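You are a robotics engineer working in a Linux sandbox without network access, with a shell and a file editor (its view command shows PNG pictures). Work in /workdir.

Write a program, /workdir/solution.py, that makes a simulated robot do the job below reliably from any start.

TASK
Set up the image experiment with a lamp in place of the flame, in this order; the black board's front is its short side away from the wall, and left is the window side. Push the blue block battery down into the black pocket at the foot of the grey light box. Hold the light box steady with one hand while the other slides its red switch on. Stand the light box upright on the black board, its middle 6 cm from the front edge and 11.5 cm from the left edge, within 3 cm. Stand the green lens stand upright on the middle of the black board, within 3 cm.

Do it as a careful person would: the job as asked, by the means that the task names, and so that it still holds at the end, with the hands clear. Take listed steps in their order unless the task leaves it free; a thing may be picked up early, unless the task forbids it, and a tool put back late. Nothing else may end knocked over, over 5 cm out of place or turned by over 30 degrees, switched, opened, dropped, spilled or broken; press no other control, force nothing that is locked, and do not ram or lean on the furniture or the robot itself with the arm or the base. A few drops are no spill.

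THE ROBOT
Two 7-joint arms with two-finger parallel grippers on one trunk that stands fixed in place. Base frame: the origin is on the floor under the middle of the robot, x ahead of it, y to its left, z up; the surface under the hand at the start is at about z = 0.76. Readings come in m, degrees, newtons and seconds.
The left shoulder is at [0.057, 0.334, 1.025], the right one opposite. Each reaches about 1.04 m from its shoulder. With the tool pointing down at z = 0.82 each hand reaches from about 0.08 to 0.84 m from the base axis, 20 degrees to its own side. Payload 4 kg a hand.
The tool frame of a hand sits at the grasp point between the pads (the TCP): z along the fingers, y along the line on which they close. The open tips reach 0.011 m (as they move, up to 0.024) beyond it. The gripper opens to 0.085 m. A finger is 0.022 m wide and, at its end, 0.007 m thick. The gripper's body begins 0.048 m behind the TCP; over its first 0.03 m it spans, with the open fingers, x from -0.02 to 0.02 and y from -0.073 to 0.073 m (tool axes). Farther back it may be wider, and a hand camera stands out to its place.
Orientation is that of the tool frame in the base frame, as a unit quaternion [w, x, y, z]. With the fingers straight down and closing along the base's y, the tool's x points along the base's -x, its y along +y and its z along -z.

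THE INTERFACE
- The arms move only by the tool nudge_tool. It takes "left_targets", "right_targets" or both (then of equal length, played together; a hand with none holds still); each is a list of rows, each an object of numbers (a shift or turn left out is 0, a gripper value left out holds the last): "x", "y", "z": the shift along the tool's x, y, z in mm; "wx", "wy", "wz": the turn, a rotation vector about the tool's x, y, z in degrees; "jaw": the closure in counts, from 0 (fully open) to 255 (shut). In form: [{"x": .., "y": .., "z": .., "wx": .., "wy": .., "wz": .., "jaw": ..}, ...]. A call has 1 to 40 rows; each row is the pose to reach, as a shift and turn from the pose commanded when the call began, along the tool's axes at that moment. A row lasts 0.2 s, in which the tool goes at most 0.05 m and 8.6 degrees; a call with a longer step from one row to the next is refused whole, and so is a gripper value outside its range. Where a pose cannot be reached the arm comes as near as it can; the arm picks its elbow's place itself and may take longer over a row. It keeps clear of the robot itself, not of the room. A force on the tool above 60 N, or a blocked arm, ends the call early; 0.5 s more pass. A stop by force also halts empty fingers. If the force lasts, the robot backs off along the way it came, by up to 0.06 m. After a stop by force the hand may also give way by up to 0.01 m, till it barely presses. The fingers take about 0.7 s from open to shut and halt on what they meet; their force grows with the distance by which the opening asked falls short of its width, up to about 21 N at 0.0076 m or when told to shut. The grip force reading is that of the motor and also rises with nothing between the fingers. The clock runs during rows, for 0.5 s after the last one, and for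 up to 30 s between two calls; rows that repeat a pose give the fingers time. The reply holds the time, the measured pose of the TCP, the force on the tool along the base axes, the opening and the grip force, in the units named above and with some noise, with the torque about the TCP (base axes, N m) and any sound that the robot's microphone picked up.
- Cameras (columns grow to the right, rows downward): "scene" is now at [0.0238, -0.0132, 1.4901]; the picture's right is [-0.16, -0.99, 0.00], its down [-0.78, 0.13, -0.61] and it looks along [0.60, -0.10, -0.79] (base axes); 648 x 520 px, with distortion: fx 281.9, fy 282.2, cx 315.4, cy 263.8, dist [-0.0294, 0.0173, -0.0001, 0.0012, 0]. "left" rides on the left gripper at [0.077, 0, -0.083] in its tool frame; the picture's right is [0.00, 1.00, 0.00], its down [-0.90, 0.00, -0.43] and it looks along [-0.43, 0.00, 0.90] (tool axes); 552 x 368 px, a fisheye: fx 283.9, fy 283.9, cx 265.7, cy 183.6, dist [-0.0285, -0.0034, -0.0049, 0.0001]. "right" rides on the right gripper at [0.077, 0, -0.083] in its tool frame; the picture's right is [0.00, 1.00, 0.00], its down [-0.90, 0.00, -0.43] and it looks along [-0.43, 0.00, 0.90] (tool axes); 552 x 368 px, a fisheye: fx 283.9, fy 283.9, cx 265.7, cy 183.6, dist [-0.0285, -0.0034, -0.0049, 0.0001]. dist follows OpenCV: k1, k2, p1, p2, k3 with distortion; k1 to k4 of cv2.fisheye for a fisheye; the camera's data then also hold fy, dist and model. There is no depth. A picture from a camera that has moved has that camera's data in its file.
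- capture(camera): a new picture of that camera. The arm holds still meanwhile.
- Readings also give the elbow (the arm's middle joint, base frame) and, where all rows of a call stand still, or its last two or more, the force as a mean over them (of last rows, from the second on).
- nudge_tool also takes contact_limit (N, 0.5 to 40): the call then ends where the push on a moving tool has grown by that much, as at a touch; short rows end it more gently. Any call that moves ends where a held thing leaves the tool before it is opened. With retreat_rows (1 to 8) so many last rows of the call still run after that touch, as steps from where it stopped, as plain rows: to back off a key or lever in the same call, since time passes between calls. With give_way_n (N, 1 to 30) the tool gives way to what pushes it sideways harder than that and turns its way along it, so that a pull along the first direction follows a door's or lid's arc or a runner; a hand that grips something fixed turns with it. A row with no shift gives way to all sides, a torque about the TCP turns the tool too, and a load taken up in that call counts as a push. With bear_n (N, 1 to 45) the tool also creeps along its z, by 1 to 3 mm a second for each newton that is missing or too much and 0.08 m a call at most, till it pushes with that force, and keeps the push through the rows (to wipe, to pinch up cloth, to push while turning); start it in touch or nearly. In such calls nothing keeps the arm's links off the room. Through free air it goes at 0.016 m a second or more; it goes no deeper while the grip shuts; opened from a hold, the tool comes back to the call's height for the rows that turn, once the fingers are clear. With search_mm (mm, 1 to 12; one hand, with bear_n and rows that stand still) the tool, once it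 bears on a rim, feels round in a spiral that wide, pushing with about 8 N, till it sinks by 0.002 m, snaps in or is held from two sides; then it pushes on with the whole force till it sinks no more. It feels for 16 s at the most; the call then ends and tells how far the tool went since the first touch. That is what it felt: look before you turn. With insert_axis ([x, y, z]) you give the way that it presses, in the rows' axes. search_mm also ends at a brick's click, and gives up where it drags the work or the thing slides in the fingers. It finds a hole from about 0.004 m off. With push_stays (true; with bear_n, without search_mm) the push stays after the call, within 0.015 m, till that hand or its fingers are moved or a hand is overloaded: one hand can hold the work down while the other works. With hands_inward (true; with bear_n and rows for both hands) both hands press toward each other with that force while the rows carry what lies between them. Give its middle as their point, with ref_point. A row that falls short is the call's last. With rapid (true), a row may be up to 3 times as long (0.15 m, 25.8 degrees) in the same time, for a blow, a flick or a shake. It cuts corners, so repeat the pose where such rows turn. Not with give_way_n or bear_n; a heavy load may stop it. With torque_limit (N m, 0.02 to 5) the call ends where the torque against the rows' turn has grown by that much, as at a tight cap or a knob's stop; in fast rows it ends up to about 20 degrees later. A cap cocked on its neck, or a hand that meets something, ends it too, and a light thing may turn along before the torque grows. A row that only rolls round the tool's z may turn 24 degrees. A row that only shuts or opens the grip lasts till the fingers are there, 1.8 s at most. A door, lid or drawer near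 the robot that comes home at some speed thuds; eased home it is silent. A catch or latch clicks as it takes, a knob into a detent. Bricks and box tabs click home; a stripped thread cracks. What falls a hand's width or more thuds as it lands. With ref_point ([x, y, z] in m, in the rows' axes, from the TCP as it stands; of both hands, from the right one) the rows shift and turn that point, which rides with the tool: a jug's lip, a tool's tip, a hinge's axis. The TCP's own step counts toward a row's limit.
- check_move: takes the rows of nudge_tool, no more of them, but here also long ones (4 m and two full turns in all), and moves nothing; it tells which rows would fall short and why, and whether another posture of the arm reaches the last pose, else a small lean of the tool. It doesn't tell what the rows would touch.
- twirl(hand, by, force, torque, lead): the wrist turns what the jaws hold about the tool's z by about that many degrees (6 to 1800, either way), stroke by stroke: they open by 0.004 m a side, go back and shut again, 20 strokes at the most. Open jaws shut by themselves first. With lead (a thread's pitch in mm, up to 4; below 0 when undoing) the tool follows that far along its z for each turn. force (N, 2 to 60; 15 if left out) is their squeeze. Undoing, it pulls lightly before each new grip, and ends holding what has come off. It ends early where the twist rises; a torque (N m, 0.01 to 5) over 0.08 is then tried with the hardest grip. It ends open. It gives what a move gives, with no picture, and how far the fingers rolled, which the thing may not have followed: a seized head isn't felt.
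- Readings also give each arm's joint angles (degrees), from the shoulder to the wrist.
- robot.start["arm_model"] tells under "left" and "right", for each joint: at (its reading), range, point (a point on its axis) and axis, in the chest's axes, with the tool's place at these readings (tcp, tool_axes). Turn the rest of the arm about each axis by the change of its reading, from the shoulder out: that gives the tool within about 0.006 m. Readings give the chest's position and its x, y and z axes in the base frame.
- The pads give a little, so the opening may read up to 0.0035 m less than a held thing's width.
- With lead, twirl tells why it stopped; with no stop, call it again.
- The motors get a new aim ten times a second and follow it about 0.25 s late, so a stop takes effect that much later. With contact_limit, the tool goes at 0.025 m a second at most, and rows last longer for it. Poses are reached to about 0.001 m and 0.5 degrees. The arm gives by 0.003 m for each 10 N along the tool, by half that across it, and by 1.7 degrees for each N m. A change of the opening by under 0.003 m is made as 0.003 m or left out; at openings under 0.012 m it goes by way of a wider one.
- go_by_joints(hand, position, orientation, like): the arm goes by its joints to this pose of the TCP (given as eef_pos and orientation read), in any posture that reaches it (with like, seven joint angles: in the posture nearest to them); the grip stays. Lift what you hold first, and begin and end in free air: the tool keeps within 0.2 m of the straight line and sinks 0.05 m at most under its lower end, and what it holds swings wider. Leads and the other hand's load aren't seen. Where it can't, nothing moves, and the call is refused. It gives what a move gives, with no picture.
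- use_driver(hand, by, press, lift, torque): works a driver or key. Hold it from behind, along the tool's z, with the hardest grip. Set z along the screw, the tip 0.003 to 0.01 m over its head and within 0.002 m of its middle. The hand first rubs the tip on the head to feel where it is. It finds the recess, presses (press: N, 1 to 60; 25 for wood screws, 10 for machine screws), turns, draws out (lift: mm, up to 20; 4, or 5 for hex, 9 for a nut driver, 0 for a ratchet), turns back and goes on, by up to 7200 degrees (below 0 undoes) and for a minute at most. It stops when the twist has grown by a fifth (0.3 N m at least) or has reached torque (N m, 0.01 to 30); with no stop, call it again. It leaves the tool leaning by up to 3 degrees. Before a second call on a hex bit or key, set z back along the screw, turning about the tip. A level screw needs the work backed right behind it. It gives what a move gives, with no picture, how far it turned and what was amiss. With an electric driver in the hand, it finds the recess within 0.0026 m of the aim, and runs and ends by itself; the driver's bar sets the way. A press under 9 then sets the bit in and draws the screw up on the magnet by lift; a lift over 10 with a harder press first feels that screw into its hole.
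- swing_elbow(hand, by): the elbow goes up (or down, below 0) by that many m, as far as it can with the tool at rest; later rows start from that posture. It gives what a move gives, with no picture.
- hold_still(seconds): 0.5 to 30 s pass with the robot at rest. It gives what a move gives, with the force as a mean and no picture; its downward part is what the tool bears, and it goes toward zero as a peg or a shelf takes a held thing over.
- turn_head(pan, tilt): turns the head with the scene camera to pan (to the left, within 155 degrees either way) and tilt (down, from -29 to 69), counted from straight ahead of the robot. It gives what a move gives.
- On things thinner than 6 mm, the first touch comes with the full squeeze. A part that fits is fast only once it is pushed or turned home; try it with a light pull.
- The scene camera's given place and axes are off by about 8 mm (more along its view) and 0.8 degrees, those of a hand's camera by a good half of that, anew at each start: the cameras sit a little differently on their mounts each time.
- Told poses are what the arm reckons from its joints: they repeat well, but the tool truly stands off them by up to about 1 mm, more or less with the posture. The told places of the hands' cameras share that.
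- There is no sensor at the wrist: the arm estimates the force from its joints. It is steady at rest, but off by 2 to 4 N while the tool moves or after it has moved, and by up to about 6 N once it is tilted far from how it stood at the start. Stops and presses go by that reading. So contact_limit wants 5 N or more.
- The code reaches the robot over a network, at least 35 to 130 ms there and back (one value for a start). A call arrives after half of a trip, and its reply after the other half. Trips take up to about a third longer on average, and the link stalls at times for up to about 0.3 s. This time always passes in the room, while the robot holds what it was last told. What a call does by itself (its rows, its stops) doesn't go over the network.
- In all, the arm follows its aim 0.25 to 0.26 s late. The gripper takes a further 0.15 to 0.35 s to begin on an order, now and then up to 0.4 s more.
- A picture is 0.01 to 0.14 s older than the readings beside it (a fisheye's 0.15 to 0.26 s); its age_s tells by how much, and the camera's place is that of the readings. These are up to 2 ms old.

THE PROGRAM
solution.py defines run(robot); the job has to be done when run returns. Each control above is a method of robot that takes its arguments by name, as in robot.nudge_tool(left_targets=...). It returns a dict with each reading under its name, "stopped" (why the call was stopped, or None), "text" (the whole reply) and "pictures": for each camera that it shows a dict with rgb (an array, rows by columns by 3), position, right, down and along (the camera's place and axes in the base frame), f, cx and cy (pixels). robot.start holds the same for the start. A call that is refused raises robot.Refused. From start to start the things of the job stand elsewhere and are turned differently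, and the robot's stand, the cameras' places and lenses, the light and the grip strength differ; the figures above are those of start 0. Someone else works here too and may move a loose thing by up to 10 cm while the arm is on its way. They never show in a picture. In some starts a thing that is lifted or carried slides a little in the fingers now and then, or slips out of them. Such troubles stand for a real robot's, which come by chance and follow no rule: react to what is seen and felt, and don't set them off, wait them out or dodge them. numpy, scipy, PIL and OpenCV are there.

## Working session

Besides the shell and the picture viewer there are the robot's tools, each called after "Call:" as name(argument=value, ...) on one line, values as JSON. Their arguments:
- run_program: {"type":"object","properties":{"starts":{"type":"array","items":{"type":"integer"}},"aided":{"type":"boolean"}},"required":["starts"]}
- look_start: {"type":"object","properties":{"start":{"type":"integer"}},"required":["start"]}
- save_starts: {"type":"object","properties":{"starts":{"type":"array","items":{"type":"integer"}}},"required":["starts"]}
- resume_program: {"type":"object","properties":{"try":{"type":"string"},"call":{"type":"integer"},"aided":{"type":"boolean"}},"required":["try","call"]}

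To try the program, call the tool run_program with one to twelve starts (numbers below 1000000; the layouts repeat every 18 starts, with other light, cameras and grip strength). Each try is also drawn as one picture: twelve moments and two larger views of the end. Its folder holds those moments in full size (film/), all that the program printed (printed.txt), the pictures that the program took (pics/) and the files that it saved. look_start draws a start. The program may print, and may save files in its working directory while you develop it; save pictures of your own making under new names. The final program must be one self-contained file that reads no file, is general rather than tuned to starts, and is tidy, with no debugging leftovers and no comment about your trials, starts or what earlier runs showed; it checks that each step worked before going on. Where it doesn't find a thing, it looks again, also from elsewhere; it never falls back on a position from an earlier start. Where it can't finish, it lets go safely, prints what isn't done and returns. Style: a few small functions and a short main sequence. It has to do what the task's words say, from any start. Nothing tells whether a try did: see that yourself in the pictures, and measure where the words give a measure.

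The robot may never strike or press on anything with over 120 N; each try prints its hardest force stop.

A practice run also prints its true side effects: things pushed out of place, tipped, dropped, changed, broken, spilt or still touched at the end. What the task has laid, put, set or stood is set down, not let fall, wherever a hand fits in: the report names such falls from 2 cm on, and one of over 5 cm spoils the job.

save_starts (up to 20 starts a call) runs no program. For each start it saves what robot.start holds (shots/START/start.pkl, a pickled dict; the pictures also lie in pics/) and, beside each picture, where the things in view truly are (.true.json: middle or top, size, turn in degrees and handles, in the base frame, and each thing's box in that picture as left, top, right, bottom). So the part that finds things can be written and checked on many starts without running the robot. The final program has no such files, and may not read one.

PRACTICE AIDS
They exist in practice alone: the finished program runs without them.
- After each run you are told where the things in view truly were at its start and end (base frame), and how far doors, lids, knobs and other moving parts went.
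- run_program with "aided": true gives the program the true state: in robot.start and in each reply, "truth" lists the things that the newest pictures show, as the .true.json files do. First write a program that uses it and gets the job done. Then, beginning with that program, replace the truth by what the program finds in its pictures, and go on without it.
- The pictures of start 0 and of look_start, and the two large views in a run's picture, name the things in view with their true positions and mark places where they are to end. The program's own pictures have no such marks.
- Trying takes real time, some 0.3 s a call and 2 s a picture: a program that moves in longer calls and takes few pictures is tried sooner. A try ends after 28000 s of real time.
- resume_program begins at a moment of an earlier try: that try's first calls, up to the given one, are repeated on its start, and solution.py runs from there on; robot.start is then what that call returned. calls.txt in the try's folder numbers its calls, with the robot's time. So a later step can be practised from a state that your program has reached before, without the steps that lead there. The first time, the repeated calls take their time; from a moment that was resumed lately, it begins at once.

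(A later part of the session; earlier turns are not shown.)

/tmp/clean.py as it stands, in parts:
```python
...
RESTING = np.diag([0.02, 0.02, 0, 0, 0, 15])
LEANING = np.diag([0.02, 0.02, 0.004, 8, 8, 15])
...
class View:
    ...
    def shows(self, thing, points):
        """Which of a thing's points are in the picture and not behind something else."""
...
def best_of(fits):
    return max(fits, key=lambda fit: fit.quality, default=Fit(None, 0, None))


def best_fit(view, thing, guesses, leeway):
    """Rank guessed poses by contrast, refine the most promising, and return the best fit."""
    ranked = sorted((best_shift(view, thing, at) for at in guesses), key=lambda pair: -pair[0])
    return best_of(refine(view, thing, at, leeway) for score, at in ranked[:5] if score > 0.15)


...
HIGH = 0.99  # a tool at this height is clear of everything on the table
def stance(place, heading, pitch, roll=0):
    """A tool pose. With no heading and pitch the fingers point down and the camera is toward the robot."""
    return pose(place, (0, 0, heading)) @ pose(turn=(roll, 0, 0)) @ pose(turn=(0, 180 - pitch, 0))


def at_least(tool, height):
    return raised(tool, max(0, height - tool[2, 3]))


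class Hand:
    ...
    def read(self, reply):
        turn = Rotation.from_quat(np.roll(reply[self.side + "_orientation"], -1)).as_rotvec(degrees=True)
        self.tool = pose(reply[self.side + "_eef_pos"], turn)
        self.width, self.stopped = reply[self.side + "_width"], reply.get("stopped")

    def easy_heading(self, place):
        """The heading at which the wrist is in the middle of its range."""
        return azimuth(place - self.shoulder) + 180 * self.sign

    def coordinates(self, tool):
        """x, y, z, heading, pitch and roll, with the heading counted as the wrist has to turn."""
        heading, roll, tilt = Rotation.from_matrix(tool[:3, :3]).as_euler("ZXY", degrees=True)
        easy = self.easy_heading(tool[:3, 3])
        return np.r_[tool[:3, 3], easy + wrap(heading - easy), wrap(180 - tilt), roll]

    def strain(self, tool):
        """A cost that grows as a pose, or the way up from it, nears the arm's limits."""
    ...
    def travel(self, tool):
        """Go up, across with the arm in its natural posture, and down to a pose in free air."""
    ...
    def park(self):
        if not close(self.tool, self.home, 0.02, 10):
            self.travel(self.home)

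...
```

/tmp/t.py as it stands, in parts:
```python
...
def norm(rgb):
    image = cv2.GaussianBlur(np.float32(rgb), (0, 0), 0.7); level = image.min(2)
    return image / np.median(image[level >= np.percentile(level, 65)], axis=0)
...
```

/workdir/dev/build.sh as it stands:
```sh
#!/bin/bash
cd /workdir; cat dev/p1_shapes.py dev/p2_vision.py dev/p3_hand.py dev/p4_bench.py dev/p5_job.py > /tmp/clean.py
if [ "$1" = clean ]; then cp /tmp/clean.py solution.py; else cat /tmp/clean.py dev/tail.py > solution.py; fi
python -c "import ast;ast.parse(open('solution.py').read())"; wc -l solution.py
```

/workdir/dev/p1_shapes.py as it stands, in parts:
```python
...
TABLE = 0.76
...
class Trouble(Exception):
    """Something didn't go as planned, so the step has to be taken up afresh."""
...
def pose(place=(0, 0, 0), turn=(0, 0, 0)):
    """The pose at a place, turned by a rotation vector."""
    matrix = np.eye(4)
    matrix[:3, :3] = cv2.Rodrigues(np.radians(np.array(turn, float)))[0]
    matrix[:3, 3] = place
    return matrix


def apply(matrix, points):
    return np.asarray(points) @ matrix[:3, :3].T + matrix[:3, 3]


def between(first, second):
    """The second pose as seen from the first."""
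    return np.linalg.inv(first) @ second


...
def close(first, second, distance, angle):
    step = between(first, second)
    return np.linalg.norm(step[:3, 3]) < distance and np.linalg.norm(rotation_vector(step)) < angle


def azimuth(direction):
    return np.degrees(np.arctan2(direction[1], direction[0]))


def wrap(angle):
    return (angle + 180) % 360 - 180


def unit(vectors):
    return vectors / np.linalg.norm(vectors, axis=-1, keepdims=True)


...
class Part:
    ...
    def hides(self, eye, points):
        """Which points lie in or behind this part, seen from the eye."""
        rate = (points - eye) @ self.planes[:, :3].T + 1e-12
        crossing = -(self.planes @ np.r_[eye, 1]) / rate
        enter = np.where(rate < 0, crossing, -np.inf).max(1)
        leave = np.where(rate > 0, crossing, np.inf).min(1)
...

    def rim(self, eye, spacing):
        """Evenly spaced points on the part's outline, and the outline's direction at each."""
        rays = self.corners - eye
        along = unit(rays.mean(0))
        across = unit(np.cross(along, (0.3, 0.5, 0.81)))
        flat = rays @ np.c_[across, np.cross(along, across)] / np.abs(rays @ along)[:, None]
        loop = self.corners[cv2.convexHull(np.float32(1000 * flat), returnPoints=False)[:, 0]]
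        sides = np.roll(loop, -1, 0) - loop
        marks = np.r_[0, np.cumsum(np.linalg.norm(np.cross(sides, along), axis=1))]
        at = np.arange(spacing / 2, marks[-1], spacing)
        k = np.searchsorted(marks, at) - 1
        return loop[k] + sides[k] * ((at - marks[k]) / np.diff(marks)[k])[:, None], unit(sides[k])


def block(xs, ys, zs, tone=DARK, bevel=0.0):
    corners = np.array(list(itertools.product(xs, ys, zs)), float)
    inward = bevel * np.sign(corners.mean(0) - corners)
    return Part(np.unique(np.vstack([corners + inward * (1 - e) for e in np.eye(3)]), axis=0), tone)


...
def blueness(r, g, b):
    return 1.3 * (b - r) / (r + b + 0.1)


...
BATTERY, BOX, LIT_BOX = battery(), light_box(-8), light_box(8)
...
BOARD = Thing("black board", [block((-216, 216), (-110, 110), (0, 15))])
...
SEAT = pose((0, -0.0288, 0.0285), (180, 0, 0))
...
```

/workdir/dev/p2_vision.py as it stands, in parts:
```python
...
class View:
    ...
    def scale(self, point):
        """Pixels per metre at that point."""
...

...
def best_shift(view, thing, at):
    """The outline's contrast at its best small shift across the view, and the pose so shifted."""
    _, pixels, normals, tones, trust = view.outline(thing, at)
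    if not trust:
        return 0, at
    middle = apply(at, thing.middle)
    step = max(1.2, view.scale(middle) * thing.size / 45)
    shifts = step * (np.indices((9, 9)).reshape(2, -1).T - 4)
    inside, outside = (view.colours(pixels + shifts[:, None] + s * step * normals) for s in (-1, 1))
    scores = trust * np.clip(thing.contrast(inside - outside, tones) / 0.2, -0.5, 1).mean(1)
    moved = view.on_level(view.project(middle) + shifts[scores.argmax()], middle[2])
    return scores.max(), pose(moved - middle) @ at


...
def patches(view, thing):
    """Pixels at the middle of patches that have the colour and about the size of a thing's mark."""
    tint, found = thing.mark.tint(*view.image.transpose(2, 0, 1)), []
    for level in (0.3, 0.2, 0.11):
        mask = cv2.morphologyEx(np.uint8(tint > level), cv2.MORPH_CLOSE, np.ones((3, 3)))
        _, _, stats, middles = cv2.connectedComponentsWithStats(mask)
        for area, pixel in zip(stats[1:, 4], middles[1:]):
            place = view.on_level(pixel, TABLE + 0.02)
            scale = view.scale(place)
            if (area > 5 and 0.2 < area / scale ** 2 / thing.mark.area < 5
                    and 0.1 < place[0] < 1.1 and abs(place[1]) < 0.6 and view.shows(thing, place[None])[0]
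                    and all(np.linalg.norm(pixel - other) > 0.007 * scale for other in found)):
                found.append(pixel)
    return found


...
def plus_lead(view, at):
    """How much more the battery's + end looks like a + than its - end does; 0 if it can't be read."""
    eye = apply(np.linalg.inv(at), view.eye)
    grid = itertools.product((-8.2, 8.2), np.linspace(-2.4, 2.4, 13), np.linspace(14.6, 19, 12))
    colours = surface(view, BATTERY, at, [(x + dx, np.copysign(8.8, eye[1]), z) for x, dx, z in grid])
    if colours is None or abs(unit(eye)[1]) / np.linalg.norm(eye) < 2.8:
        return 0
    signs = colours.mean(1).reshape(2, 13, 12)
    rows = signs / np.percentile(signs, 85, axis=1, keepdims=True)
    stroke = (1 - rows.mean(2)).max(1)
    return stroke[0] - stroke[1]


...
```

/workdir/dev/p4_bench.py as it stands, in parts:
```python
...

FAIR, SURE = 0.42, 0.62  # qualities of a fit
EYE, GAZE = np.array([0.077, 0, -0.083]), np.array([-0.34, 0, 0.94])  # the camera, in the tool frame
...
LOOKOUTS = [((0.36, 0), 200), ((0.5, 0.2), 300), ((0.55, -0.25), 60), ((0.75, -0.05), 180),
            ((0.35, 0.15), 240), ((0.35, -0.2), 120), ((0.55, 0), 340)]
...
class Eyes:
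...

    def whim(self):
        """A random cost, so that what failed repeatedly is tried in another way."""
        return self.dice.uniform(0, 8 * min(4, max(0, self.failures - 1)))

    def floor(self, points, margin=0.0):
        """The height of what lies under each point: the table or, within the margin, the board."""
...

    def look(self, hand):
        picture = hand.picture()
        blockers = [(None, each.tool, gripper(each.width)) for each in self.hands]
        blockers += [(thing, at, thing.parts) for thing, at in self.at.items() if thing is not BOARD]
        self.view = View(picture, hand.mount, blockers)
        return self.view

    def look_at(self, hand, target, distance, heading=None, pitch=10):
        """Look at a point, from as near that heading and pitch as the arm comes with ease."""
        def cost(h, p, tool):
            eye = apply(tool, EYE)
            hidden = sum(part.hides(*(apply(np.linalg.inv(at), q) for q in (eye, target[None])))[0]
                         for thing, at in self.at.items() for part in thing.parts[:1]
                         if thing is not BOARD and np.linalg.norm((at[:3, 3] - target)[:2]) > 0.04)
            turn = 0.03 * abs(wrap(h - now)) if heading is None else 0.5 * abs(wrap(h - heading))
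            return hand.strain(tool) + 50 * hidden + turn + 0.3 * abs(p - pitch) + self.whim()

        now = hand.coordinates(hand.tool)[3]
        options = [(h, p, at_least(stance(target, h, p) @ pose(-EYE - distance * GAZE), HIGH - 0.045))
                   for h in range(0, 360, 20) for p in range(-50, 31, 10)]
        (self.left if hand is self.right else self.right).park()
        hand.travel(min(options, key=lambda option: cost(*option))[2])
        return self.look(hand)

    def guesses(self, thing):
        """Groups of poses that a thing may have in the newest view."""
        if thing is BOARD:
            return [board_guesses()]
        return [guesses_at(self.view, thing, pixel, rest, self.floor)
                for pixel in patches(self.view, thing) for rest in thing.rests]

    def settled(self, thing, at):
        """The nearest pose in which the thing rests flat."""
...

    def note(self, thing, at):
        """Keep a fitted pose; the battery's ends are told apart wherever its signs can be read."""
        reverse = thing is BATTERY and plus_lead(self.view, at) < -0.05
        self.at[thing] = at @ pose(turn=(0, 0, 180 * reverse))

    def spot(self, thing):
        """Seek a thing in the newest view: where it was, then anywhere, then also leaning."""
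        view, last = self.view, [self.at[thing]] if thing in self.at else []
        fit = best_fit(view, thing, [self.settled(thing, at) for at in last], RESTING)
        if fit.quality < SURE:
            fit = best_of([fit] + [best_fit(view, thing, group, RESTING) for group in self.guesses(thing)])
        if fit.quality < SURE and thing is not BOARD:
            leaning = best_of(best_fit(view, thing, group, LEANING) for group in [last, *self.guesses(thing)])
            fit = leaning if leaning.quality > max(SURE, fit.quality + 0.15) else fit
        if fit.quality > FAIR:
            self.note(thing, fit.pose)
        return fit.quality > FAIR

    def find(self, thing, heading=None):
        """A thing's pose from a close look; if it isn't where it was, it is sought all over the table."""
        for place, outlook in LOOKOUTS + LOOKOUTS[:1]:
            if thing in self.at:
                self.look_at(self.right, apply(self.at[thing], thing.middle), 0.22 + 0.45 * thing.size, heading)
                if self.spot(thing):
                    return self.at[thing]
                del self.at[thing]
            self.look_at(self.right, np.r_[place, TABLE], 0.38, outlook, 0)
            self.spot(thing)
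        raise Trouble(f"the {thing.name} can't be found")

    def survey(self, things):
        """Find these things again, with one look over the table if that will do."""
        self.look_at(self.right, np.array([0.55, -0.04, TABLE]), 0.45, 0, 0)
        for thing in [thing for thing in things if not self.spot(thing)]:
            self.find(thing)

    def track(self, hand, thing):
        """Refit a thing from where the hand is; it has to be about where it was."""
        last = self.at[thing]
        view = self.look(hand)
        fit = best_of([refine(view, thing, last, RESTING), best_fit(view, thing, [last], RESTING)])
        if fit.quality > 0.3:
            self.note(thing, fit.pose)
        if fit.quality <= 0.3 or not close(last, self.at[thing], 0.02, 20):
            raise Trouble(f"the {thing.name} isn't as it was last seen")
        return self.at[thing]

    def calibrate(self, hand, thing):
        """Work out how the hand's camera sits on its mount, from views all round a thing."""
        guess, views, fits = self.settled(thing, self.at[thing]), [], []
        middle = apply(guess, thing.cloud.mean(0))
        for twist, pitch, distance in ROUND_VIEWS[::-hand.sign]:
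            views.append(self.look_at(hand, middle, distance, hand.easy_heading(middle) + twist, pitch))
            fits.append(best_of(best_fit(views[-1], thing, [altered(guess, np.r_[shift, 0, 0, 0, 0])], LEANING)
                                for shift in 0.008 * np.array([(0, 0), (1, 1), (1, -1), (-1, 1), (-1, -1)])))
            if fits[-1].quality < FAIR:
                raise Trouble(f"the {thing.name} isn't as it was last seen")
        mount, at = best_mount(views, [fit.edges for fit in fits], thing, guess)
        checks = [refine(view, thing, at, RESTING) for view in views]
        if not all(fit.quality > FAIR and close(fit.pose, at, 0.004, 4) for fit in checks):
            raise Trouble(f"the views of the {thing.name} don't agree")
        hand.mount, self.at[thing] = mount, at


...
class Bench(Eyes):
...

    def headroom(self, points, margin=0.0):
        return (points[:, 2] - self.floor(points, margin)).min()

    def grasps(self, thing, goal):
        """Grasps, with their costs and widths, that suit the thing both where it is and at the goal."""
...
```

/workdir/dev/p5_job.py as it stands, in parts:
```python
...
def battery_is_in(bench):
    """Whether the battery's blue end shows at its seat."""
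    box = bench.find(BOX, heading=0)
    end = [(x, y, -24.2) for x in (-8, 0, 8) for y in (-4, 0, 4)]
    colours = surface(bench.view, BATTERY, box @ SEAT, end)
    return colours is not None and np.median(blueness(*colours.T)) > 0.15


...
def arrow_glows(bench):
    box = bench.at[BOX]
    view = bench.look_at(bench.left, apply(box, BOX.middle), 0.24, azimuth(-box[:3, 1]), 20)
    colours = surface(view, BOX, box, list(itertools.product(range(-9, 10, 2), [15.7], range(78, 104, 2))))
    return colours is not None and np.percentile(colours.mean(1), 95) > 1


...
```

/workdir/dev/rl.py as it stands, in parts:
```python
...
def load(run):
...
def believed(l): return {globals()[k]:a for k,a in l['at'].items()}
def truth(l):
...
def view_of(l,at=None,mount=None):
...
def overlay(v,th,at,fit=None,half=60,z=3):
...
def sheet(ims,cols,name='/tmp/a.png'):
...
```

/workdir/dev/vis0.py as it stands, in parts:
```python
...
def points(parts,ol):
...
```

```bash
cd /workdir; python - <<'E'
import re
p='dev/p1_shapes.py'; s=open(p).read()
old=s[s.index('    def rim(self, eye, spacing):'):s.index('def block(')]
new='''    def rim(self, eye, spacing):
        """Evenly spaced points on the part's outline and its direction at each; none if it is seen edge-on."""
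        rays = self.corners - eye
        along = unit(rays.mean(0))
        across = unit(np.cross(along, (0.3, 0.5, 0.81)))
        flat = np.float32(1000 * rays @ np.c_[across, np.cross(along, across)] / np.abs(rays @ along)[:, None])
        hull = cv2.convexHull(flat, returnPoints=False)[:, 0]
        edge_on = cv2.contourArea(flat[hull]) < 5 * cv2.arcLength(flat[hull], True)
        loop = self.corners[hull]
        sides = np.roll(loop, -1, 0) - loop
        marks = np.r_[0, np.cumsum(np.linalg.norm(np.cross(sides, along), axis=1))]
        at = np.arange(spacing / 2, 0 if edge_on else marks[-1], spacing)
        k = np.searchsorted(marks, at) - 1
        return loop[k] + sides[k] * ((at - marks[k]) / np.diff(marks)[k])[:, None], unit(sides[k])


'''
s=s.replace(old,new)
s=s.replace("    return 1.3 * (b - r) / (r + b + 0.1)","    return np.minimum(1.3 * (b - r), 4 * (b - g)) / (r + b + 0.1)")
open(p,'w').write(s)

p='dev/p4_bench.py'; s=open(p).read()
old=s[s.index('    def look_at('):s.index('    def guesses(')]
new='''    def look_at(self, hand, target, distance, headings, pitch=10):
        """Look at a point, from as near one of the headings and that pitch as the arm comes with ease."""
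        def cost(h, p, tool):
            eye = apply(tool, EYE)
            hidden = sum(part.hides(*(apply(np.linalg.inv(at), q) for q in (eye, target[None])))[0]
                         for thing, at in self.at.items() for part in thing.parts[:1]
                         if thing is not BOARD and np.linalg.norm((at[:3, 3] - target)[:2]) > 0.04)
            amiss = 0.5 * np.abs(wrap(h - np.array(headings))).min() + 0.3 * abs(p - pitch)
            return hand.strain(tool) + 50 * hidden + amiss + 0.02 * abs(wrap(h - now)) + self.whim()

        now = hand.coordinates(hand.tool)[3]
        options = [(h, p, at_least(stance(target, h, p) @ pose(-EYE - distance * GAZE), HIGH - 0.045))
                   for h in range(0, 360, 20) for p in range(-50, 31, 10)]
        self.other(hand).park()
        hand.travel(min(options, key=lambda option: cost(*option))[2])
        return self.look(hand)

'''
s=s.replace(old,new)
old=s[s.index('    def spot('):s.index('    def track(')]
new='''    def spot(self, thing):
        """Seek a thing in the newest view: where it was, then anywhere, then also leaning on something."""
        view, last = self.view, [self.at[thing]] if thing in self.at else []
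        fit = best_fit(view, thing, [self.settled(thing, at) for at in last], RESTING)
        if fit.quality < CERTAIN:
            fit = best_of([fit] + [best_fit(view, thing, group, RESTING) for group in self.guesses(thing)])
        if fit.quality < SURE and thing is not BOARD:
            fits = [best_fit(view, thing, group, LEANING) for group in [last, *self.guesses(thing)]]
            fit = best_of([fit] + [leaning for leaning in fits if leaning.quality > max(SURE, fit.quality + 0.15)
                                   and abs(self.headroom(apply(leaning.pose, thing.cloud))) < 0.004])
        if fit.quality > FAIR:
            self.note(thing, fit.pose)
        return fit.quality > FAIR

    def find(self, thing, sides=(1, -1)):
        """A thing's pose from a close look at a broad side; if it is gone, it is sought all over the table."""
        lookouts = iter(LOOKOUTS)
        for _ in range(2 * len(LOOKOUTS)):
            last = self.at.get(thing)
            if last is None:
                place, heading = next(lookouts, LOOKOUTS[0])
                self.look_at(self.right, np.r_[place, TABLE], 0.38, [heading], 0)
                self.spot(thing)
                continue
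            facing = [azimuth(side * last[:3, 1]) for side in sides]
            self.look_at(self.right, apply(last, thing.middle), 0.22 + 0.45 * thing.size,
                         range(0, 360, 20) if thing is BOARD or abs(last[2, 1]) > 0.7 else facing)
            if not self.spot(thing):
                del self.at[thing]
            elif close(last, self.at[thing], 0.03, 360) and abs(between(last, self.at[thing])[1, 1]) > 0.85:
                return self.at[thing]
        raise Trouble(f"the {thing.name} can't be found")

    def survey(self, things):
        """Find these things again, with one look over the table if that will do."""
        self.look_at(self.right, np.array([0.55, -0.04, TABLE]), 0.45, [0], 0)
        for thing in [thing for thing in things if not self.spot(thing)]:
            self.find(thing)

'''
s=s.replace(old,new)
s=s.replace("FAIR, SURE = 0.42, 0.62  # qualities of a fit","FAIR, SURE, CERTAIN = 0.42, 0.62, 0.8  # qualities of a fit")
s=s.replace("hand.easy_heading(middle) + twist, pitch","[hand.easy_heading(middle) + twist], pitch")
s=s.replace("        (self.left if hand is self.right else self.right).park()\n","        self.other(hand).park()\n")
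hr='''    def headroom(self, points, margin=0.0):
        return (points[:, 2] - self.floor(points, margin)).min()

'''
s=s.replace(hr,'')
s=s.replace("    def look(self, hand):",hr+"    def look(self, hand):")
s=s.replace("    def whim(self):",'''    def other(self, hand):
        return self.left if hand is self.right else self.right

    def whim(self):''')
open(p,'w').write(s)
p='dev/p5_job.py'; s=open(p).read()
s=s.replace("bench.find(BOX, heading=0)","bench.find(BOX, sides=[1])").replace("0.24, azimuth(-box[:3, 1]), 20","0.24, [azimuth(-box[:3, 1])], 20")
open(p,'w').write(s)
E
dev/build.sh
cat > dev/bench.py <<'E'
exec(open('dev/rl.py').read())
class Stub(Bench):
    def __init__(s): s.at={}; s.view=None; s.failures=0
QS=[]
_refine=refine
def refine(*a):
    f=_refine(*a); QS.append(f); return f
def classify(T,a,th):
    d=np.linalg.norm(apply(T,th.middle)-apply(a,th.middle))*1000
    ax=abs(between(T,a)[1,1]); up=T[2,2]*a[2,2] if abs(T[2,2])>0.9 else abs(between(T,a)[2,2])
    return 'ok' if d<7 and ax>0.95 and up>0.9 else 'flip' if d<9 and ax>0.95 else 'near' if d<35 else 'FAR'
if __name__=='__main__':
  for run in sys.argv[1:]:
    L=load(run)
    for n,l in L.items():
        if 'file' not in l or l['hold'] or n<8: continue
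        T=truth(l); B=believed(l)
        if BATTERY not in T: continue
        a=T[BATTERY]; box=T.get(BOX,T.get(LIT_BOX))
        if box is not None and close(box@SEAT,a,0.012,360): continue
        B.pop(BATTERY,None); b=Stub(); b.at=B; b.view=v=view_of(l,B)
        vis=v.shows(BATTERY,apply(a,BATTERY.cloud)).mean()
        QS.clear(); t=time.time(); ok=b.spot(BATTERY); t=time.time()-t
        eye=apply(np.linalg.inv(a),v.eye)
        q=max([f.quality for f in QS],default=0)
        print(run[2:],n,l['side'][0],'d%.2f face%.2f vis%.1f'%(np.linalg.norm(eye),abs(unit(eye)[1]),vis),'tilt%.0f'%np.degrees(np.arccos(a[2,2])),classify(a,b.at[BATTERY],BATTERY) if ok else 'none','q%.2f'%q,'true q%.2f'%max(_refine(v,BATTERY,a@pose(turn=(k,0,0)),RESTING).quality for k in ((0,180) if abs(a[2,2])<0.5 else (0,))),'%.1fs'%t)
E
python dev/bench.py 011_start0 012_start0 012_start1
```

```text
1150 solution.py
1_start0 8 r d0.34 face0.05 vis1.0 tilt0 none q0.00 true q0.58 0.0s
1_start0 9 r d0.26 face0.35 vis1.0 tilt0 ok q0.64 true q0.59 1.0s
1_start0 10 r d0.18 face0.45 vis1.0 tilt0 near q0.52 true q0.59 4.0s
1_start0 11 r d0.11 face0.68 vis1.0 tilt0 near q0.56 true q0.44 4.1s
1_start0 12 r d0.34 face0.05 vis1.0 tilt0 none q0.00 true q0.59 0.0s
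1_start0 13 r d0.26 face0.10 vis1.0 tilt0 flip q0.83 true q0.52 2.0s
1_start0 14 r d0.18 face0.46 vis1.0 tilt0 near q0.53 true q0.58 3.9s
1_start0 15 r d0.28 face0.45 vis1.0 tilt0 near q0.72 true q0.64 3.9s
1_start0 16 r d0.26 face0.04 vis1.0 tilt0 ok q0.71 true q0.68 1.9s
1_start0 17 r d0.18 face0.35 vis1.0 tilt0 ok q0.90 true q0.60 2.0s
1_start0 18 r d0.11 face0.54 vis1.0 tilt0 near q0.66 true q0.52 1.9s
1_start0 19 r d0.28 face0.45 vis1.0 tilt0 near q0.74 true q0.65 4.2s
1_start0 20 r d0.26 face0.13 vis1.0 tilt0 flip q0.82 true q0.43 2.1s
1_start0 21 r d0.19 face0.38 vis1.0 tilt0 ok q0.90 true q0.62 2.1s
1_start0 22 r d0.31 face0.07 vis1.0 tilt0 flip q0.68 true q0.55 1.0s
1_start0 23 r d0.26 face0.15 vis1.0 tilt0 flip q0.81 true q0.53 1.7s
1_start0 24 r d0.18 face0.46 vis1.0 tilt0 near q0.50 true q0.57 4.1s
1_start0 25 r d0.12 face0.71 vis1.0 tilt0 near q0.54 true q0.53 4.1s
1_start0 28 r d0.26 face0.34 vis1.0 tilt0 flip q0.89 true q0.54 2.0s
1_start0 29 r d0.20 face0.17 vis1.0 tilt0 flip q0.70 true q0.41 1.9s
1_start0 30 r d0.13 face0.32 vis1.0 tilt0 near q0.46 true q0.46 2.0s
1_start0 34 r d0.27 face0.84 vis1.0 tilt90 none q0.50 true q0.64 2.0s
1_start0 35 r d0.32 face0.72 vis0.8 tilt90 ok q0.75 true q0.73 1.0s
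1_start0 36 r d0.39 face0.67 vis0.0 tilt90 none q0.00 true q0.00 0.0s
1_start0 37 r d0.34 face0.55 vis0.0 tilt90 none q0.00 true q0.00 0.0s
1_start0 40 r d0.39 face0.76 vis1.0 tilt90 ok q0.71 true q0.70 1.0s
1_start0 41 r d0.25 face0.92 vis0.4 tilt90 ok q0.66 true q0.39 0.9s
1_start0 42 r d0.33 face0.86 vis1.0 tilt90 ok q0.78 true q0.61 2.1s
1_start0 43 r d0.34 face0.97 vis0.9 tilt90 none q0.00 true q0.68 0.0s
1_start0 44 r d0.34 face0.77 vis1.0 tilt90 ok q0.62 true q0.61 1.0s
1_start0 45 r d0.29 face0.84 vis1.0 tilt90 ok q0.63 true q0.62 1.0s
1_start0 46 r d0.36 face0.98 vis0.0 tilt90 near q0.81 true q0.00 0.8s
1_start0 47 r d0.28 face0.89 vis1.0 tilt90 ok q0.79 true q0.61 2.1s
1_start0 48 r d0.36 face0.90 vis1.0 tilt90 ok q0.76 true q0.75 1.0s
1_start0 49 r d0.25 face0.91 vis0.3 tilt90 near q0.66 true q0.37 0.9s
1_start0 50 r d0.33 face0.85 vis1.0 tilt90 ok q0.76 true q0.57 2.1s
1_start0 51 r d0.38 face0.89 vis0.9 tilt90 FAR q0.81 true q0.67 1.7s
1_start0 52 r d0.35 face0.74 vis0.4 tilt90 none q0.00 true q0.00 0.0s
1_start0 53 r d0.28 face0.76 vis1.0 tilt90 ok q0.70 true q0.68 1.1s
1_start0 54 r d0.21 face0.96 vis1.0 tilt90 ok q0.75 true q0.59 2.0s
1_start0 55 r d0.28 face0.96 vis0.1 tilt90 FAR q0.82 true q0.47 2.5s
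1_start0 56 r d0.32 face0.74 vis1.0 tilt90 ok q0.72 true q0.71 1.0s
1_start0 57 r d0.49 face0.43 vis0.0 tilt90 none q0.47 true q0.00 3.9s
1_start0 58 r d0.37 face0.98 vis0.1 tilt90 near q0.79 true q0.66 0.8s
1_start0 59 r d0.28 face0.87 vis1.0 tilt90 ok q0.65 true q0.64 1.0s
1_start0 60 r d0.39 face0.84 vis0.8 tilt90 FAR q0.65 true q0.54 3.3s
1_start0 61 r d0.37 face0.98 vis0.1 tilt90 near q0.76 true q0.62 0.7s
1_start0 62 r d0.37 face0.81 vis1.0 tilt90 flip q0.78 true q0.77 1.0s
1_start0 63 r d0.21 face0.97 vis1.0 tilt90 ok q0.80 true q0.57 2.0s
1_start0 64 r d0.14 face0.92 vis1.0 tilt90 ok q0.69 true q0.65 2.0s
2_start0 8 r d0.28 face0.37 vis0.4 tilt0 near q0.59 true q0.60 1.9s
2_start0 9 l d0.28 face0.12 vis0.0 tilt0 none q0.00 true q0.00 0.0s
2_start0 10 l d0.29 face0.44 vis0.0 tilt0 none q0.00 true q0.00 0.0s
2_start0 11 l d0.42 face0.27 vis1.0 tilt0 ok q0.85 true q0.85 1.0s
2_start0 12 l d0.34 face0.44 vis0.6 tilt0 flip q0.84 true q0.83 1.0s
2_start0 13 l d0.44 face0.46 vis1.0 tilt0 flip q0.75 true q0.76 1.8s
2_start0 14 r d0.36 face0.41 vis1.0 tilt0 flip q0.77 true q0.73 1.0s
2_start0 15 r d0.35 face0.27 vis1.0 tilt0 ok q0.90 true q0.89 1.0s
2_start0 16 r d0.27 face0.47 vis1.0 tilt0 near q0.74 true q0.86 4.0s
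2_start0 17 r d0.19 face0.41 vis1.0 tilt0 near q0.52 true q0.87 3.9s
2_start0 18 r d0.13 face0.64 vis1.0 tilt0 near q0.58 true q0.89 4.0s
2_start0 21 r d0.27 face0.47 vis1.0 tilt0 near q0.78 true q0.86 3.8s
2_start0 22 r d0.22 face0.21 vis1.0 tilt0 flip q0.73 true q0.53 1.9s
2_start0 23 r d0.15 face0.33 vis1.0 tilt0 none q0.45 true q0.81 1.9s
2_start0 27 r d0.28 face0.90 vis1.0 tilt90 near q0.49 true q0.81 1.9s
2_start0 28 r d0.35 face0.78 vis1.0 tilt90 ok q0.83 true q0.82 1.0s
2_start0 29 l d0.36 face0.70 vis1.0 tilt90 ok q0.69 true q0.68 1.0s
2_start0 30 l d0.31 face0.55 vis1.0 tilt90 ok q0.70 true q0.69 1.0s
2_start0 33 r d0.34 face0.91 vis1.0 tilt90 near q0.66 true q0.66 1.0s
2_start0 34 r d0.22 face0.97 vis1.0 tilt90 ok q0.65 true q0.64 1.0s
2_start0 35 r d0.20 face0.68 vis1.0 tilt90 ok q0.64 true q0.65 1.0s
2_start0 36 r d0.34 face0.99 vis0.0 tilt90 none q0.00 true q0.00 0.0s
2_start0 37 r d0.33 face0.92 vis1.0 tilt90 ok q0.78 true q0.78 1.5s
2_start0 38 r d0.26 face0.98 vis1.0 tilt90 near q0.80 true q0.82 1.9s
2_start0 39 r d0.41 face0.86 vis1.0 tilt90 ok q0.63 true q0.63 1.0s
2_start0 40 r d0.28 face0.89 vis1.0 tilt90 ok q0.66 true q0.60 2.1s
2_start0 41 r d0.20 face0.93 vis1.0 tilt90 ok q0.74 true q0.74 1.0s
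2_start0 42 r d0.13 face0.83 vis1.0 tilt90 ok q0.80 true q0.80 1.1s
2_start0 46 r d0.28 face0.89 vis1.0 tilt90 ok q0.74 true q0.73 1.1s
2_start0 47 r d0.33 face0.91 vis1.0 tilt90 near q0.68 true q0.65 1.0s
2_start0 48 r d0.22 face0.97 vis1.0 tilt90 ok q0.65 true q0.64 1.0s
2_start0 49 r d0.15 face0.92 vis1.0 tilt90 ok q0.74 true q0.74 2.0s
2_start0 51 r d0.33 face0.88 vis1.0 tilt90 near q0.53 true q0.84 2.1s
2_start0 52 r d0.35 face0.87 vis1.0 tilt90 ok q0.87 true q0.87 1.0s
2_start0 53 r d0.29 face0.87 vis1.0 tilt90 ok q0.85 true q0.85 1.1s
2_start0 54 r d0.37 face0.82 vis1.0 tilt90 ok q0.83 true q0.83 1.1s
2_start0 55 r d0.22 face0.97 vis1.0 tilt90 ok q0.64 true q0.63 1.0s
2_start0 56 r d0.14 face0.92 vis1.0 tilt90 ok q0.75 true q0.76 2.0s
2_start1 8 r d0.44 face0.51 vis0.2 tilt0 flip q0.94 true q0.84 1.9s
2_start1 9 r d0.45 face0.69 vis0.0 tilt0 none q0.39 true q0.00 1.9s
2_start1 10 r d0.29 face0.28 vis1.0 tilt0 FAR q0.76 true q0.72 3.5s
2_start1 11 l d0.27 face0.31 vis0.0 tilt0 none q0.00 true q0.00 0.0s
2_start1 12 l d0.30 face0.49 vis0.4 tilt0 near q0.65 true q0.86 1.8s
2_start1 13 l d0.40 face0.43 vis1.0 tilt0 flip q0.74 true q0.68 3.6s
2_start1 14 l d0.34 face0.60 vis0.2 tilt0 near q0.66 true q0.83 0.9s
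2_start1 15 l d0.40 face0.69 vis1.0 tilt0 ok q0.75 true q0.74 2.9s
2_start1 16 r d0.39 face0.45 vis1.0 tilt0 flip q0.84 true q0.78 1.1s
2_start1 17 r d0.33 face0.05 vis1.0 tilt0 flip q0.87 true q0.74 1.0s
2_start1 18 r d0.26 face0.10 vis1.0 tilt0 ok q0.71 true q0.57 2.1s
2_start1 19 r d0.42 face0.84 vis0.0 tilt0 none q0.00 true q0.00 0.0s
2_start1 20 r d0.40 face0.89 vis0.0 tilt0 none q0.00 true q0.00 0.0s
2_start1 21 r d0.39 face0.45 vis1.0 tilt0 flip q0.83 true q0.78 4.0s
2_start1 22 r d0.30 face0.27 vis1.0 tilt0 FAR q0.83 true q0.70 3.9s
2_start1 23 r d0.57 face0.91 vis0.0 tilt0 none q0.00 true q0.00 0.0s
2_start1 24 r d0.33 face0.05 vis1.0 tilt0 flip q0.86 true q0.76 1.0s
2_start1 25 r d0.26 face0.11 vis1.0 tilt0 flip q0.69 true q0.52 2.0s
2_start1 26 r d0.18 face0.42 vis1.0 tilt0 ok q0.87 true q0.88 2.1s
2_start1 27 r d0.11 face0.64 vis1.0 tilt0 ok q0.90 true q0.90 3.3s
2_start1 31 r d0.28 face0.86 vis1.0 tilt90 ok q0.73 true q0.73 1.0s
2_start1 32 r d0.21 face0.98 vis1.0 tilt90 near q0.72 true q0.80 2.0s
2_start1 33 r d0.14 face0.95 vis1.0 tilt90 none q0.50 true q0.81 2.0s
2_start1 35 r d0.35 face0.95 vis1.0 tilt90 FAR q0.78 true q0.74 2.9s
2_start1 36 r d0.34 face0.69 vis0.0 tilt90 FAR q0.82 true q0.00 2.8s
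2_start1 37 r d0.27 face0.89 vis1.0 tilt90 ok q0.76 true q0.76 1.1s
2_start1 38 r d0.21 face0.98 vis1.0 tilt90 none q0.92 true q0.72 2.2s
2_start1 39 r d0.17 face0.79 vis1.0 tilt90 near q0.48 true q0.85 2.2s
2_start1 40 r d0.38 face1.00 vis0.9 tilt90 near q0.96 true q0.66 2.4s
2_start1 41 r d0.32 face0.72 vis0.0 tilt90 FAR q0.75 true q0.00 2.8s
2_start1 42 r d0.28 face0.86 vis1.0 tilt90 ok q0.83 true q0.81 1.1s
2_start1 43 r d0.21 face0.97 vis1.0 tilt90 ok q0.74 true q0.73 2.0s
2_start1 44 r d0.14 face0.92 vis1.0 tilt90 ok q0.86 true q0.86 1.0s
2_start1 48 r d0.26 face0.47 vis1.0 tilt0 near q0.76 true q0.82 2.0s
2_start1 49 r d0.22 face0.20 vis1.0 tilt0 flip q0.66 true q0.48 1.0s
2_start1 50 r d0.14 face0.32 vis1.0 tilt0 none q0.39 true q0.77 2.0s
2_start1 54 r d0.27 face0.90 vis1.0 tilt90 near q0.54 true q0.73 2.0s
2_start1 55 r d0.33 face0.72 vis0.0 tilt90 FAR q0.74 true q0.00 2.8s
2_start1 56 l d0.47 face0.58 vis0.0 tilt90 none q0.00 true q0.00 0.0s
2_start1 57 l d0.43 face0.45 vis0.0 tilt90 none q0.00 true q0.00 0.0s
2_start1 62 r d0.37 face0.80 vis1.0 tilt90 ok q0.65 true q0.57 2.1s
2_start1 63 r d0.21 face0.97 vis1.0 tilt90 ok q0.63 true q0.61 1.0s
2_start1 64 r d0.14 face0.92 vis1.0 tilt90 ok q0.76 true q0.75 2.0s
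```

```bash
cd /workdir; python - <<'E'
p='dev/p2_vision.py'; s=open(p).read()
s=s.replace('''    step = max(1.2, view.scale(middle) * thing.size / 45)
    shifts = step * (np.indices((9, 9)).reshape(2, -1).T - 4)
''','''    step = max(1.2, view.scale(middle) * thing.size / 40)
    count = max(4, round(0.015 * view.scale(middle) / step))
    shifts = step * np.mgrid[-count:count + 1, -count:count + 1].reshape(2, -1).T
''')
open(p,'w').write(s)
p='dev/p4_bench.py'; s=open(p).read()
old=s[s.index('    def note('):s.index('    def spot(')]
new='''    def note(self, thing, at):
        """Keep a fitted pose. The battery's ends are told apart by its signs, else by how it lay before."""
        lead = (plus_lead(self.view, at) or between(self.at.get(thing, at), at)[0, 0]) if thing is BATTERY else 1
        self.at[thing] = at @ pose(turn=(0, 0, 180 * (lead < 0)))

'''
s=s.replace(old,new)
open(p,'w').write(s)
p='dev/p2_vision.py'; s=open(p).read()
s=s.replace("    return stroke[0] - stroke[1]\n","    return stroke[0] - stroke[1] if np.ptp(stroke) > 0.05 else 0\n")
open(p,'w').write(s)
E
dev/build.sh
cat > dev/bench.py <<'E'
exec(open('dev/rl.py').read())
import collections
from multiprocessing import Pool
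cv2.setNumThreads(1)
class Stub(Bench):
    def __init__(s): s.at={}; s.view=None; s.failures=0
QS=[]
_refine=refine
def refine(*a):
    f=_refine(*a); QS.append(f); return f
def classify(T,a,th):
    d=np.linalg.norm(apply(T,th.middle)-apply(a,th.middle))*1000
    ax=abs(between(T,a)[1,1]); up=between(T,a)[2,2]
    return 'ok' if d<7 and ax>0.95 and up>0.9 else 'flip' if d<9 and ax>0.95 else 'near' if d<35 else 'FAR'
def one(job):
    run,n=job; l=LS[run][n]
    T=truth(l); B=believed(l)
    if BATTERY not in T: return
    a=T[BATTERY]; box=T.get(BOX,T.get(LIT_BOX))
    if box is not None and close(box@SEAT,a,0.012,360): return
    B.pop(BATTERY,None); b=Stub(); b.at=B; b.view=v=view_of(l,B)
    vis=v.shows(BATTERY,apply(a,BATTERY.cloud)).mean()
    tf=max((_refine(v,BATTERY,a@pose(turn=(k,0,0)),RESTING) for k in ((0,180) if abs(a[2,2])<0.5 else (0,))),key=lambda f:f.quality)
    QS.clear(); t=time.time(); ok=b.spot(BATTERY); t=time.time()-t
    eye=apply(np.linalg.inv(a),v.eye); face=abs(unit(eye)[1])
    q=_refine(v,BATTERY,b.at[BATTERY],RESTING).quality if ok else 0
    kind=classify(tf.pose if tf.quality>0.4 else a,b.at[BATTERY],BATTERY) if ok else 'none'
    group='hidden' if vis<0.8 else 'facing' if face>0.4 else 'edge'
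    im=None
    if ok: im=overlay(v,BATTERY,b.at[BATTERY],None,half=max(25,int(0.045*v.scale(b.at[BATTERY][:3,3]))),z=2); im=cv2.resize(im,(200,200)); cv2.putText(im,'%s %d %.2f/%.2f'%(run[2]+run[-1],n,q,tf.quality),(3,14),0,0.45,(255,0,0),1)
    return group,kind,'%s %d %s d%.2f face%.2f vis%.1f tilt%.0f %s q%.2f true %.2f'%(run[2:],n,l['side'][0],np.linalg.norm(eye),face,vis,np.degrees(np.arccos(a[2,2])),kind,q,tf.quality),t,im,tf.quality
LS={run:load(run) for run in sys.argv[1:]}
jobs=[(run,n) for run,L in LS.items() for n,l in L.items() if 'file' in l and not l['hold'] and np.abs(l['mount']-np.eye(4)).max()>0]
with Pool(2) as P: R=[r for r in P.map(one,jobs,1) if r]
print(collections.Counter((r[0],r[1]) for r in R),'mean time %.1f'%np.mean([r[3] for r in R]))
bad=[r for r in R if r[1]=='FAR' or (r[0]=='facing' and r[1]!='ok') or (r[0]=='edge' and r[1] in('none','near'))]
for r in bad[:30]: print(r[2])
print('true q facing',np.percentile([r[5] for r in R if r[0]=='facing'],[0,5,25,50,75]).round(2))
ims=[r[4] for r in bad if r[4] is not None][:24]
if ims: sheet(ims,6)
E
time python dev/bench.py 011_start0 012_start0 012_start1
```

```text
1151 solution.py
Counter({('facing', 'ok'): 46, ('hidden', 'none'): 7, ('edge', 'flip'): 5, ('hidden', 'FAR'): 4, ('facing', 'flip'): 4, ('edge', 'ok'): 4, ('hidden', 'near'): 3, ('facing', 'near'): 3, ('edge', 'FAR'): 2, ('hidden', 'ok'): 1, ('facing', 'FAR'): 1}) mean time 2.2
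1_start0 55 r d0.28 face0.96 vis0.1 tilt90 FAR q0.76 true 0.47
1_start0 64 r d0.14 face0.92 vis1.0 tilt90 flip q0.69 true 0.65
2_start0 14 r d0.36 face0.41 vis1.0 tilt0 flip q0.77 true 0.73
2_start0 33 r d0.34 face0.91 vis1.0 tilt90 near q0.66 true 0.66
2_start0 47 r d0.33 face0.91 vis1.0 tilt90 near q0.68 true 0.65
2_start1 10 r d0.29 face0.28 vis1.0 tilt0 FAR q0.76 true 0.72
2_start1 16 r d0.39 face0.45 vis1.0 tilt0 flip q0.84 true 0.78
2_start1 21 r d0.39 face0.45 vis1.0 tilt0 flip q0.82 true 0.78
2_start1 22 r d0.30 face0.27 vis1.0 tilt0 FAR q0.83 true 0.70
2_start1 35 r d0.35 face0.95 vis1.0 tilt90 FAR q0.78 true 0.74
2_start1 36 r d0.34 face0.69 vis0.0 tilt90 FAR q0.82 true 0.00
2_start1 40 r d0.38 face1.00 vis0.9 tilt90 near q0.95 true 0.66
2_start1 41 r d0.32 face0.72 vis0.0 tilt90 FAR q0.75 true 0.00
2_start1 55 r d0.33 face0.72 vis0.0 tilt90 FAR q0.74 true 0.00
true q facing [0.57 0.59 0.66 0.75 0.82]
real	1m34.315s
user	3m3.995s
sys	0m0.431s
```

View /tmp/a.png

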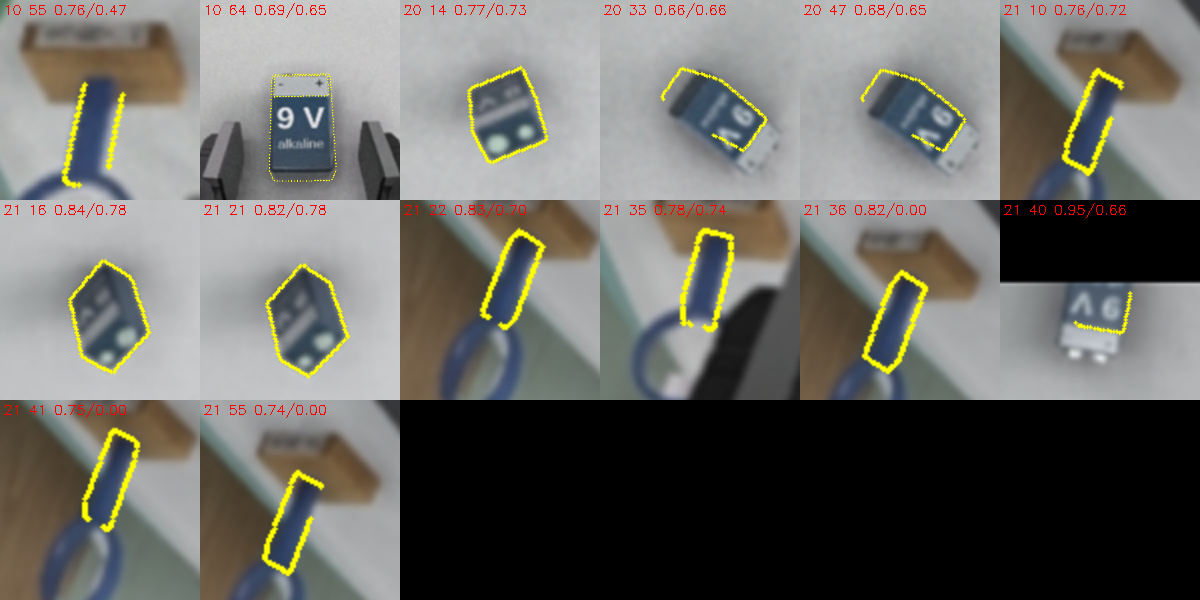

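```bash
cd /workdir; python - <<'E'
p='dev/p1_shapes.py'; s=open(p).read()
s=s.replace("< 5 * cv2.arcLength","< 3.5 * cv2.arcLength")
open(p,'w').write(s)
p='dev/p2_vision.py'; s=open(p).read()
s=s.replace('''    """Pixels at the middle of patches that have the colour and about the size of a thing's mark."""''','''    """The middles of patches that have the colour and about the size of a thing's mark, central ones first."""''')
s=s.replace("                found.append(pixel)\n    return found\n","                found.append(pixel)\n    return sorted(found, key=lambda pixel: np.linalg.norm(pixel - view.centre))\n")
open(p,'w').write(s)
E
dev/build.sh
cat > /tmp/t.py <<'E'
src=open('dev/bench.py').read(); exec(src[:src.index('def one(')])
def one(job):
    run,n=job; l=LS[run][n]
    T=truth(l); B=believed(l)
    if BATTERY not in T: return
    a=T[BATTERY]; box=T.get(BOX,T.get(LIT_BOX))
    if box is not None and close(box@SEAT,a,0.012,360): return
    B.pop(BATTERY,None); b=Stub(); b.at=B; b.view=v=view_of(l,B)
    eye=apply(np.linalg.inv(a),v.eye); face=abs(unit(eye)[1])
    if v.shows(BATTERY,apply(a,BATTERY.cloud)).mean()<0.95 or face<0.4 or not 0.17<np.linalg.norm(eye)<0.36: return
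    tf=max((_refine(v,BATTERY,a@pose(turn=(k,0,0)),RESTING) for k in ((0,180) if abs(a[2,2])<0.5 else (0,))),key=lambda f:f.quality)
    QS.clear()
    for g in b.guesses(BATTERY): best_fit(v,BATTERY,g,RESTING)
    K=[(classify(tf.pose,f.pose,BATTERY),f.quality) for f in QS]
    best=lambda k:max([q for c,q in K if c==k],default=0)
    return '%s %d d%.2f tilt%.0f true %.2f ok %.2f flip %.2f near %.2f'%(run[2]+run[-1],n,np.linalg.norm(eye),np.degrees(np.arccos(a[2,2])),tf.quality,best('ok'),best('flip'),best('near')),best('ok')-max(best('flip'),best('near'))
LS={run:load(run) for run in ('011_start0','012_start0','012_start1')}
jobs=[(run,n) for run,L in LS.items() for n,l in L.items() if 'file' in l and not l['hold'] and np.abs(l['mount']-np.eye(4)).max()>0]
with Pool(2) as P: R=[r for r in P.map(one,jobs,1) if r]
R.sort(key=lambda r:r[1]); print(len(R),np.round([r[1] for r in R],2))
for r in R[:14]: print(r[0])
E
python /tmp/t.py
```

```text
1151 solution.py
36 [-0.02 -0.    0.02  0.02  0.04  0.05  0.05  0.07  0.07  0.07  0.09  0.09
  0.1   0.1   0.11  0.13  0.13  0.14  0.15  0.15  0.2   0.2   0.22  0.23
  0.24  0.24  0.25  0.26  0.28  0.28  0.28  0.3   0.31  0.31  0.32  0.33]
20 47 d0.33 tilt90 true 0.65 ok 0.66 flip 0.50 near 0.68
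20 33 d0.34 tilt90 true 0.66 ok 0.66 flip 0.50 near 0.66
10 63 d0.21 tilt90 true 0.57 ok 0.58 flip 0.51 near 0.56
10 54 d0.21 tilt90 true 0.59 ok 0.60 flip 0.53 near 0.58
20 34 d0.22 tilt90 true 0.64 ok 0.65 flip 0.60 near 0.62
20 55 d0.22 tilt90 true 0.63 ok 0.64 flip 0.59 near 0.55
20 30 d0.31 tilt90 true 0.69 ok 0.70 flip 0.65 near 0.56
20 48 d0.22 tilt90 true 0.64 ok 0.65 flip 0.58 near 0.52
20 40 d0.28 tilt90 true 0.60 ok 0.60 flip 0.47 near 0.53
10 59 d0.28 tilt90 true 0.64 ok 0.65 flip 0.58 near 0.35
20 29 d0.36 tilt90 true 0.68 ok 0.69 flip 0.60 near 0.42
20 35 d0.20 tilt90 true 0.65 ok 0.64 flip 0.55 near 0.36
21 35 d0.35 tilt90 true 0.74 ok 0.74 flip 0.64 near 0.64
21 63 d0.21 tilt90 true 0.61 ok 0.63 flip 0.53 near 0.50
```

```bash
cd /workdir; cat > /tmp/t.py <<'E'
exec(open('dev/rl.py').read())
ims=[]
for run,ns in (('012_start0',(47,34,40,30,16)),('011_start0',(63,59)),('012_start1',(63,))):
    L=load(run)
    for n in ns:
        l=L[n]; T=truth(l); B=believed(l); B.pop(BATTERY,None); v=view_of(l,B); a=T[BATTERY]
        f=max((refine(v,BATTERY,a@pose(turn=(k,0,0)),RESTING) for k in ((0,180) if abs(a[2,2])<0.5 else (0,))),key=lambda f:f.quality)
        half=int(0.04*v.scale(a[:3,3])); im=overlay(v,BATTERY,f.pose,f,half=half,z=150/half); ims.append(cv2.resize(im,(300,300)))
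sheet(ims,4)
E
python /tmp/t.py
```

```text
(no output)
```

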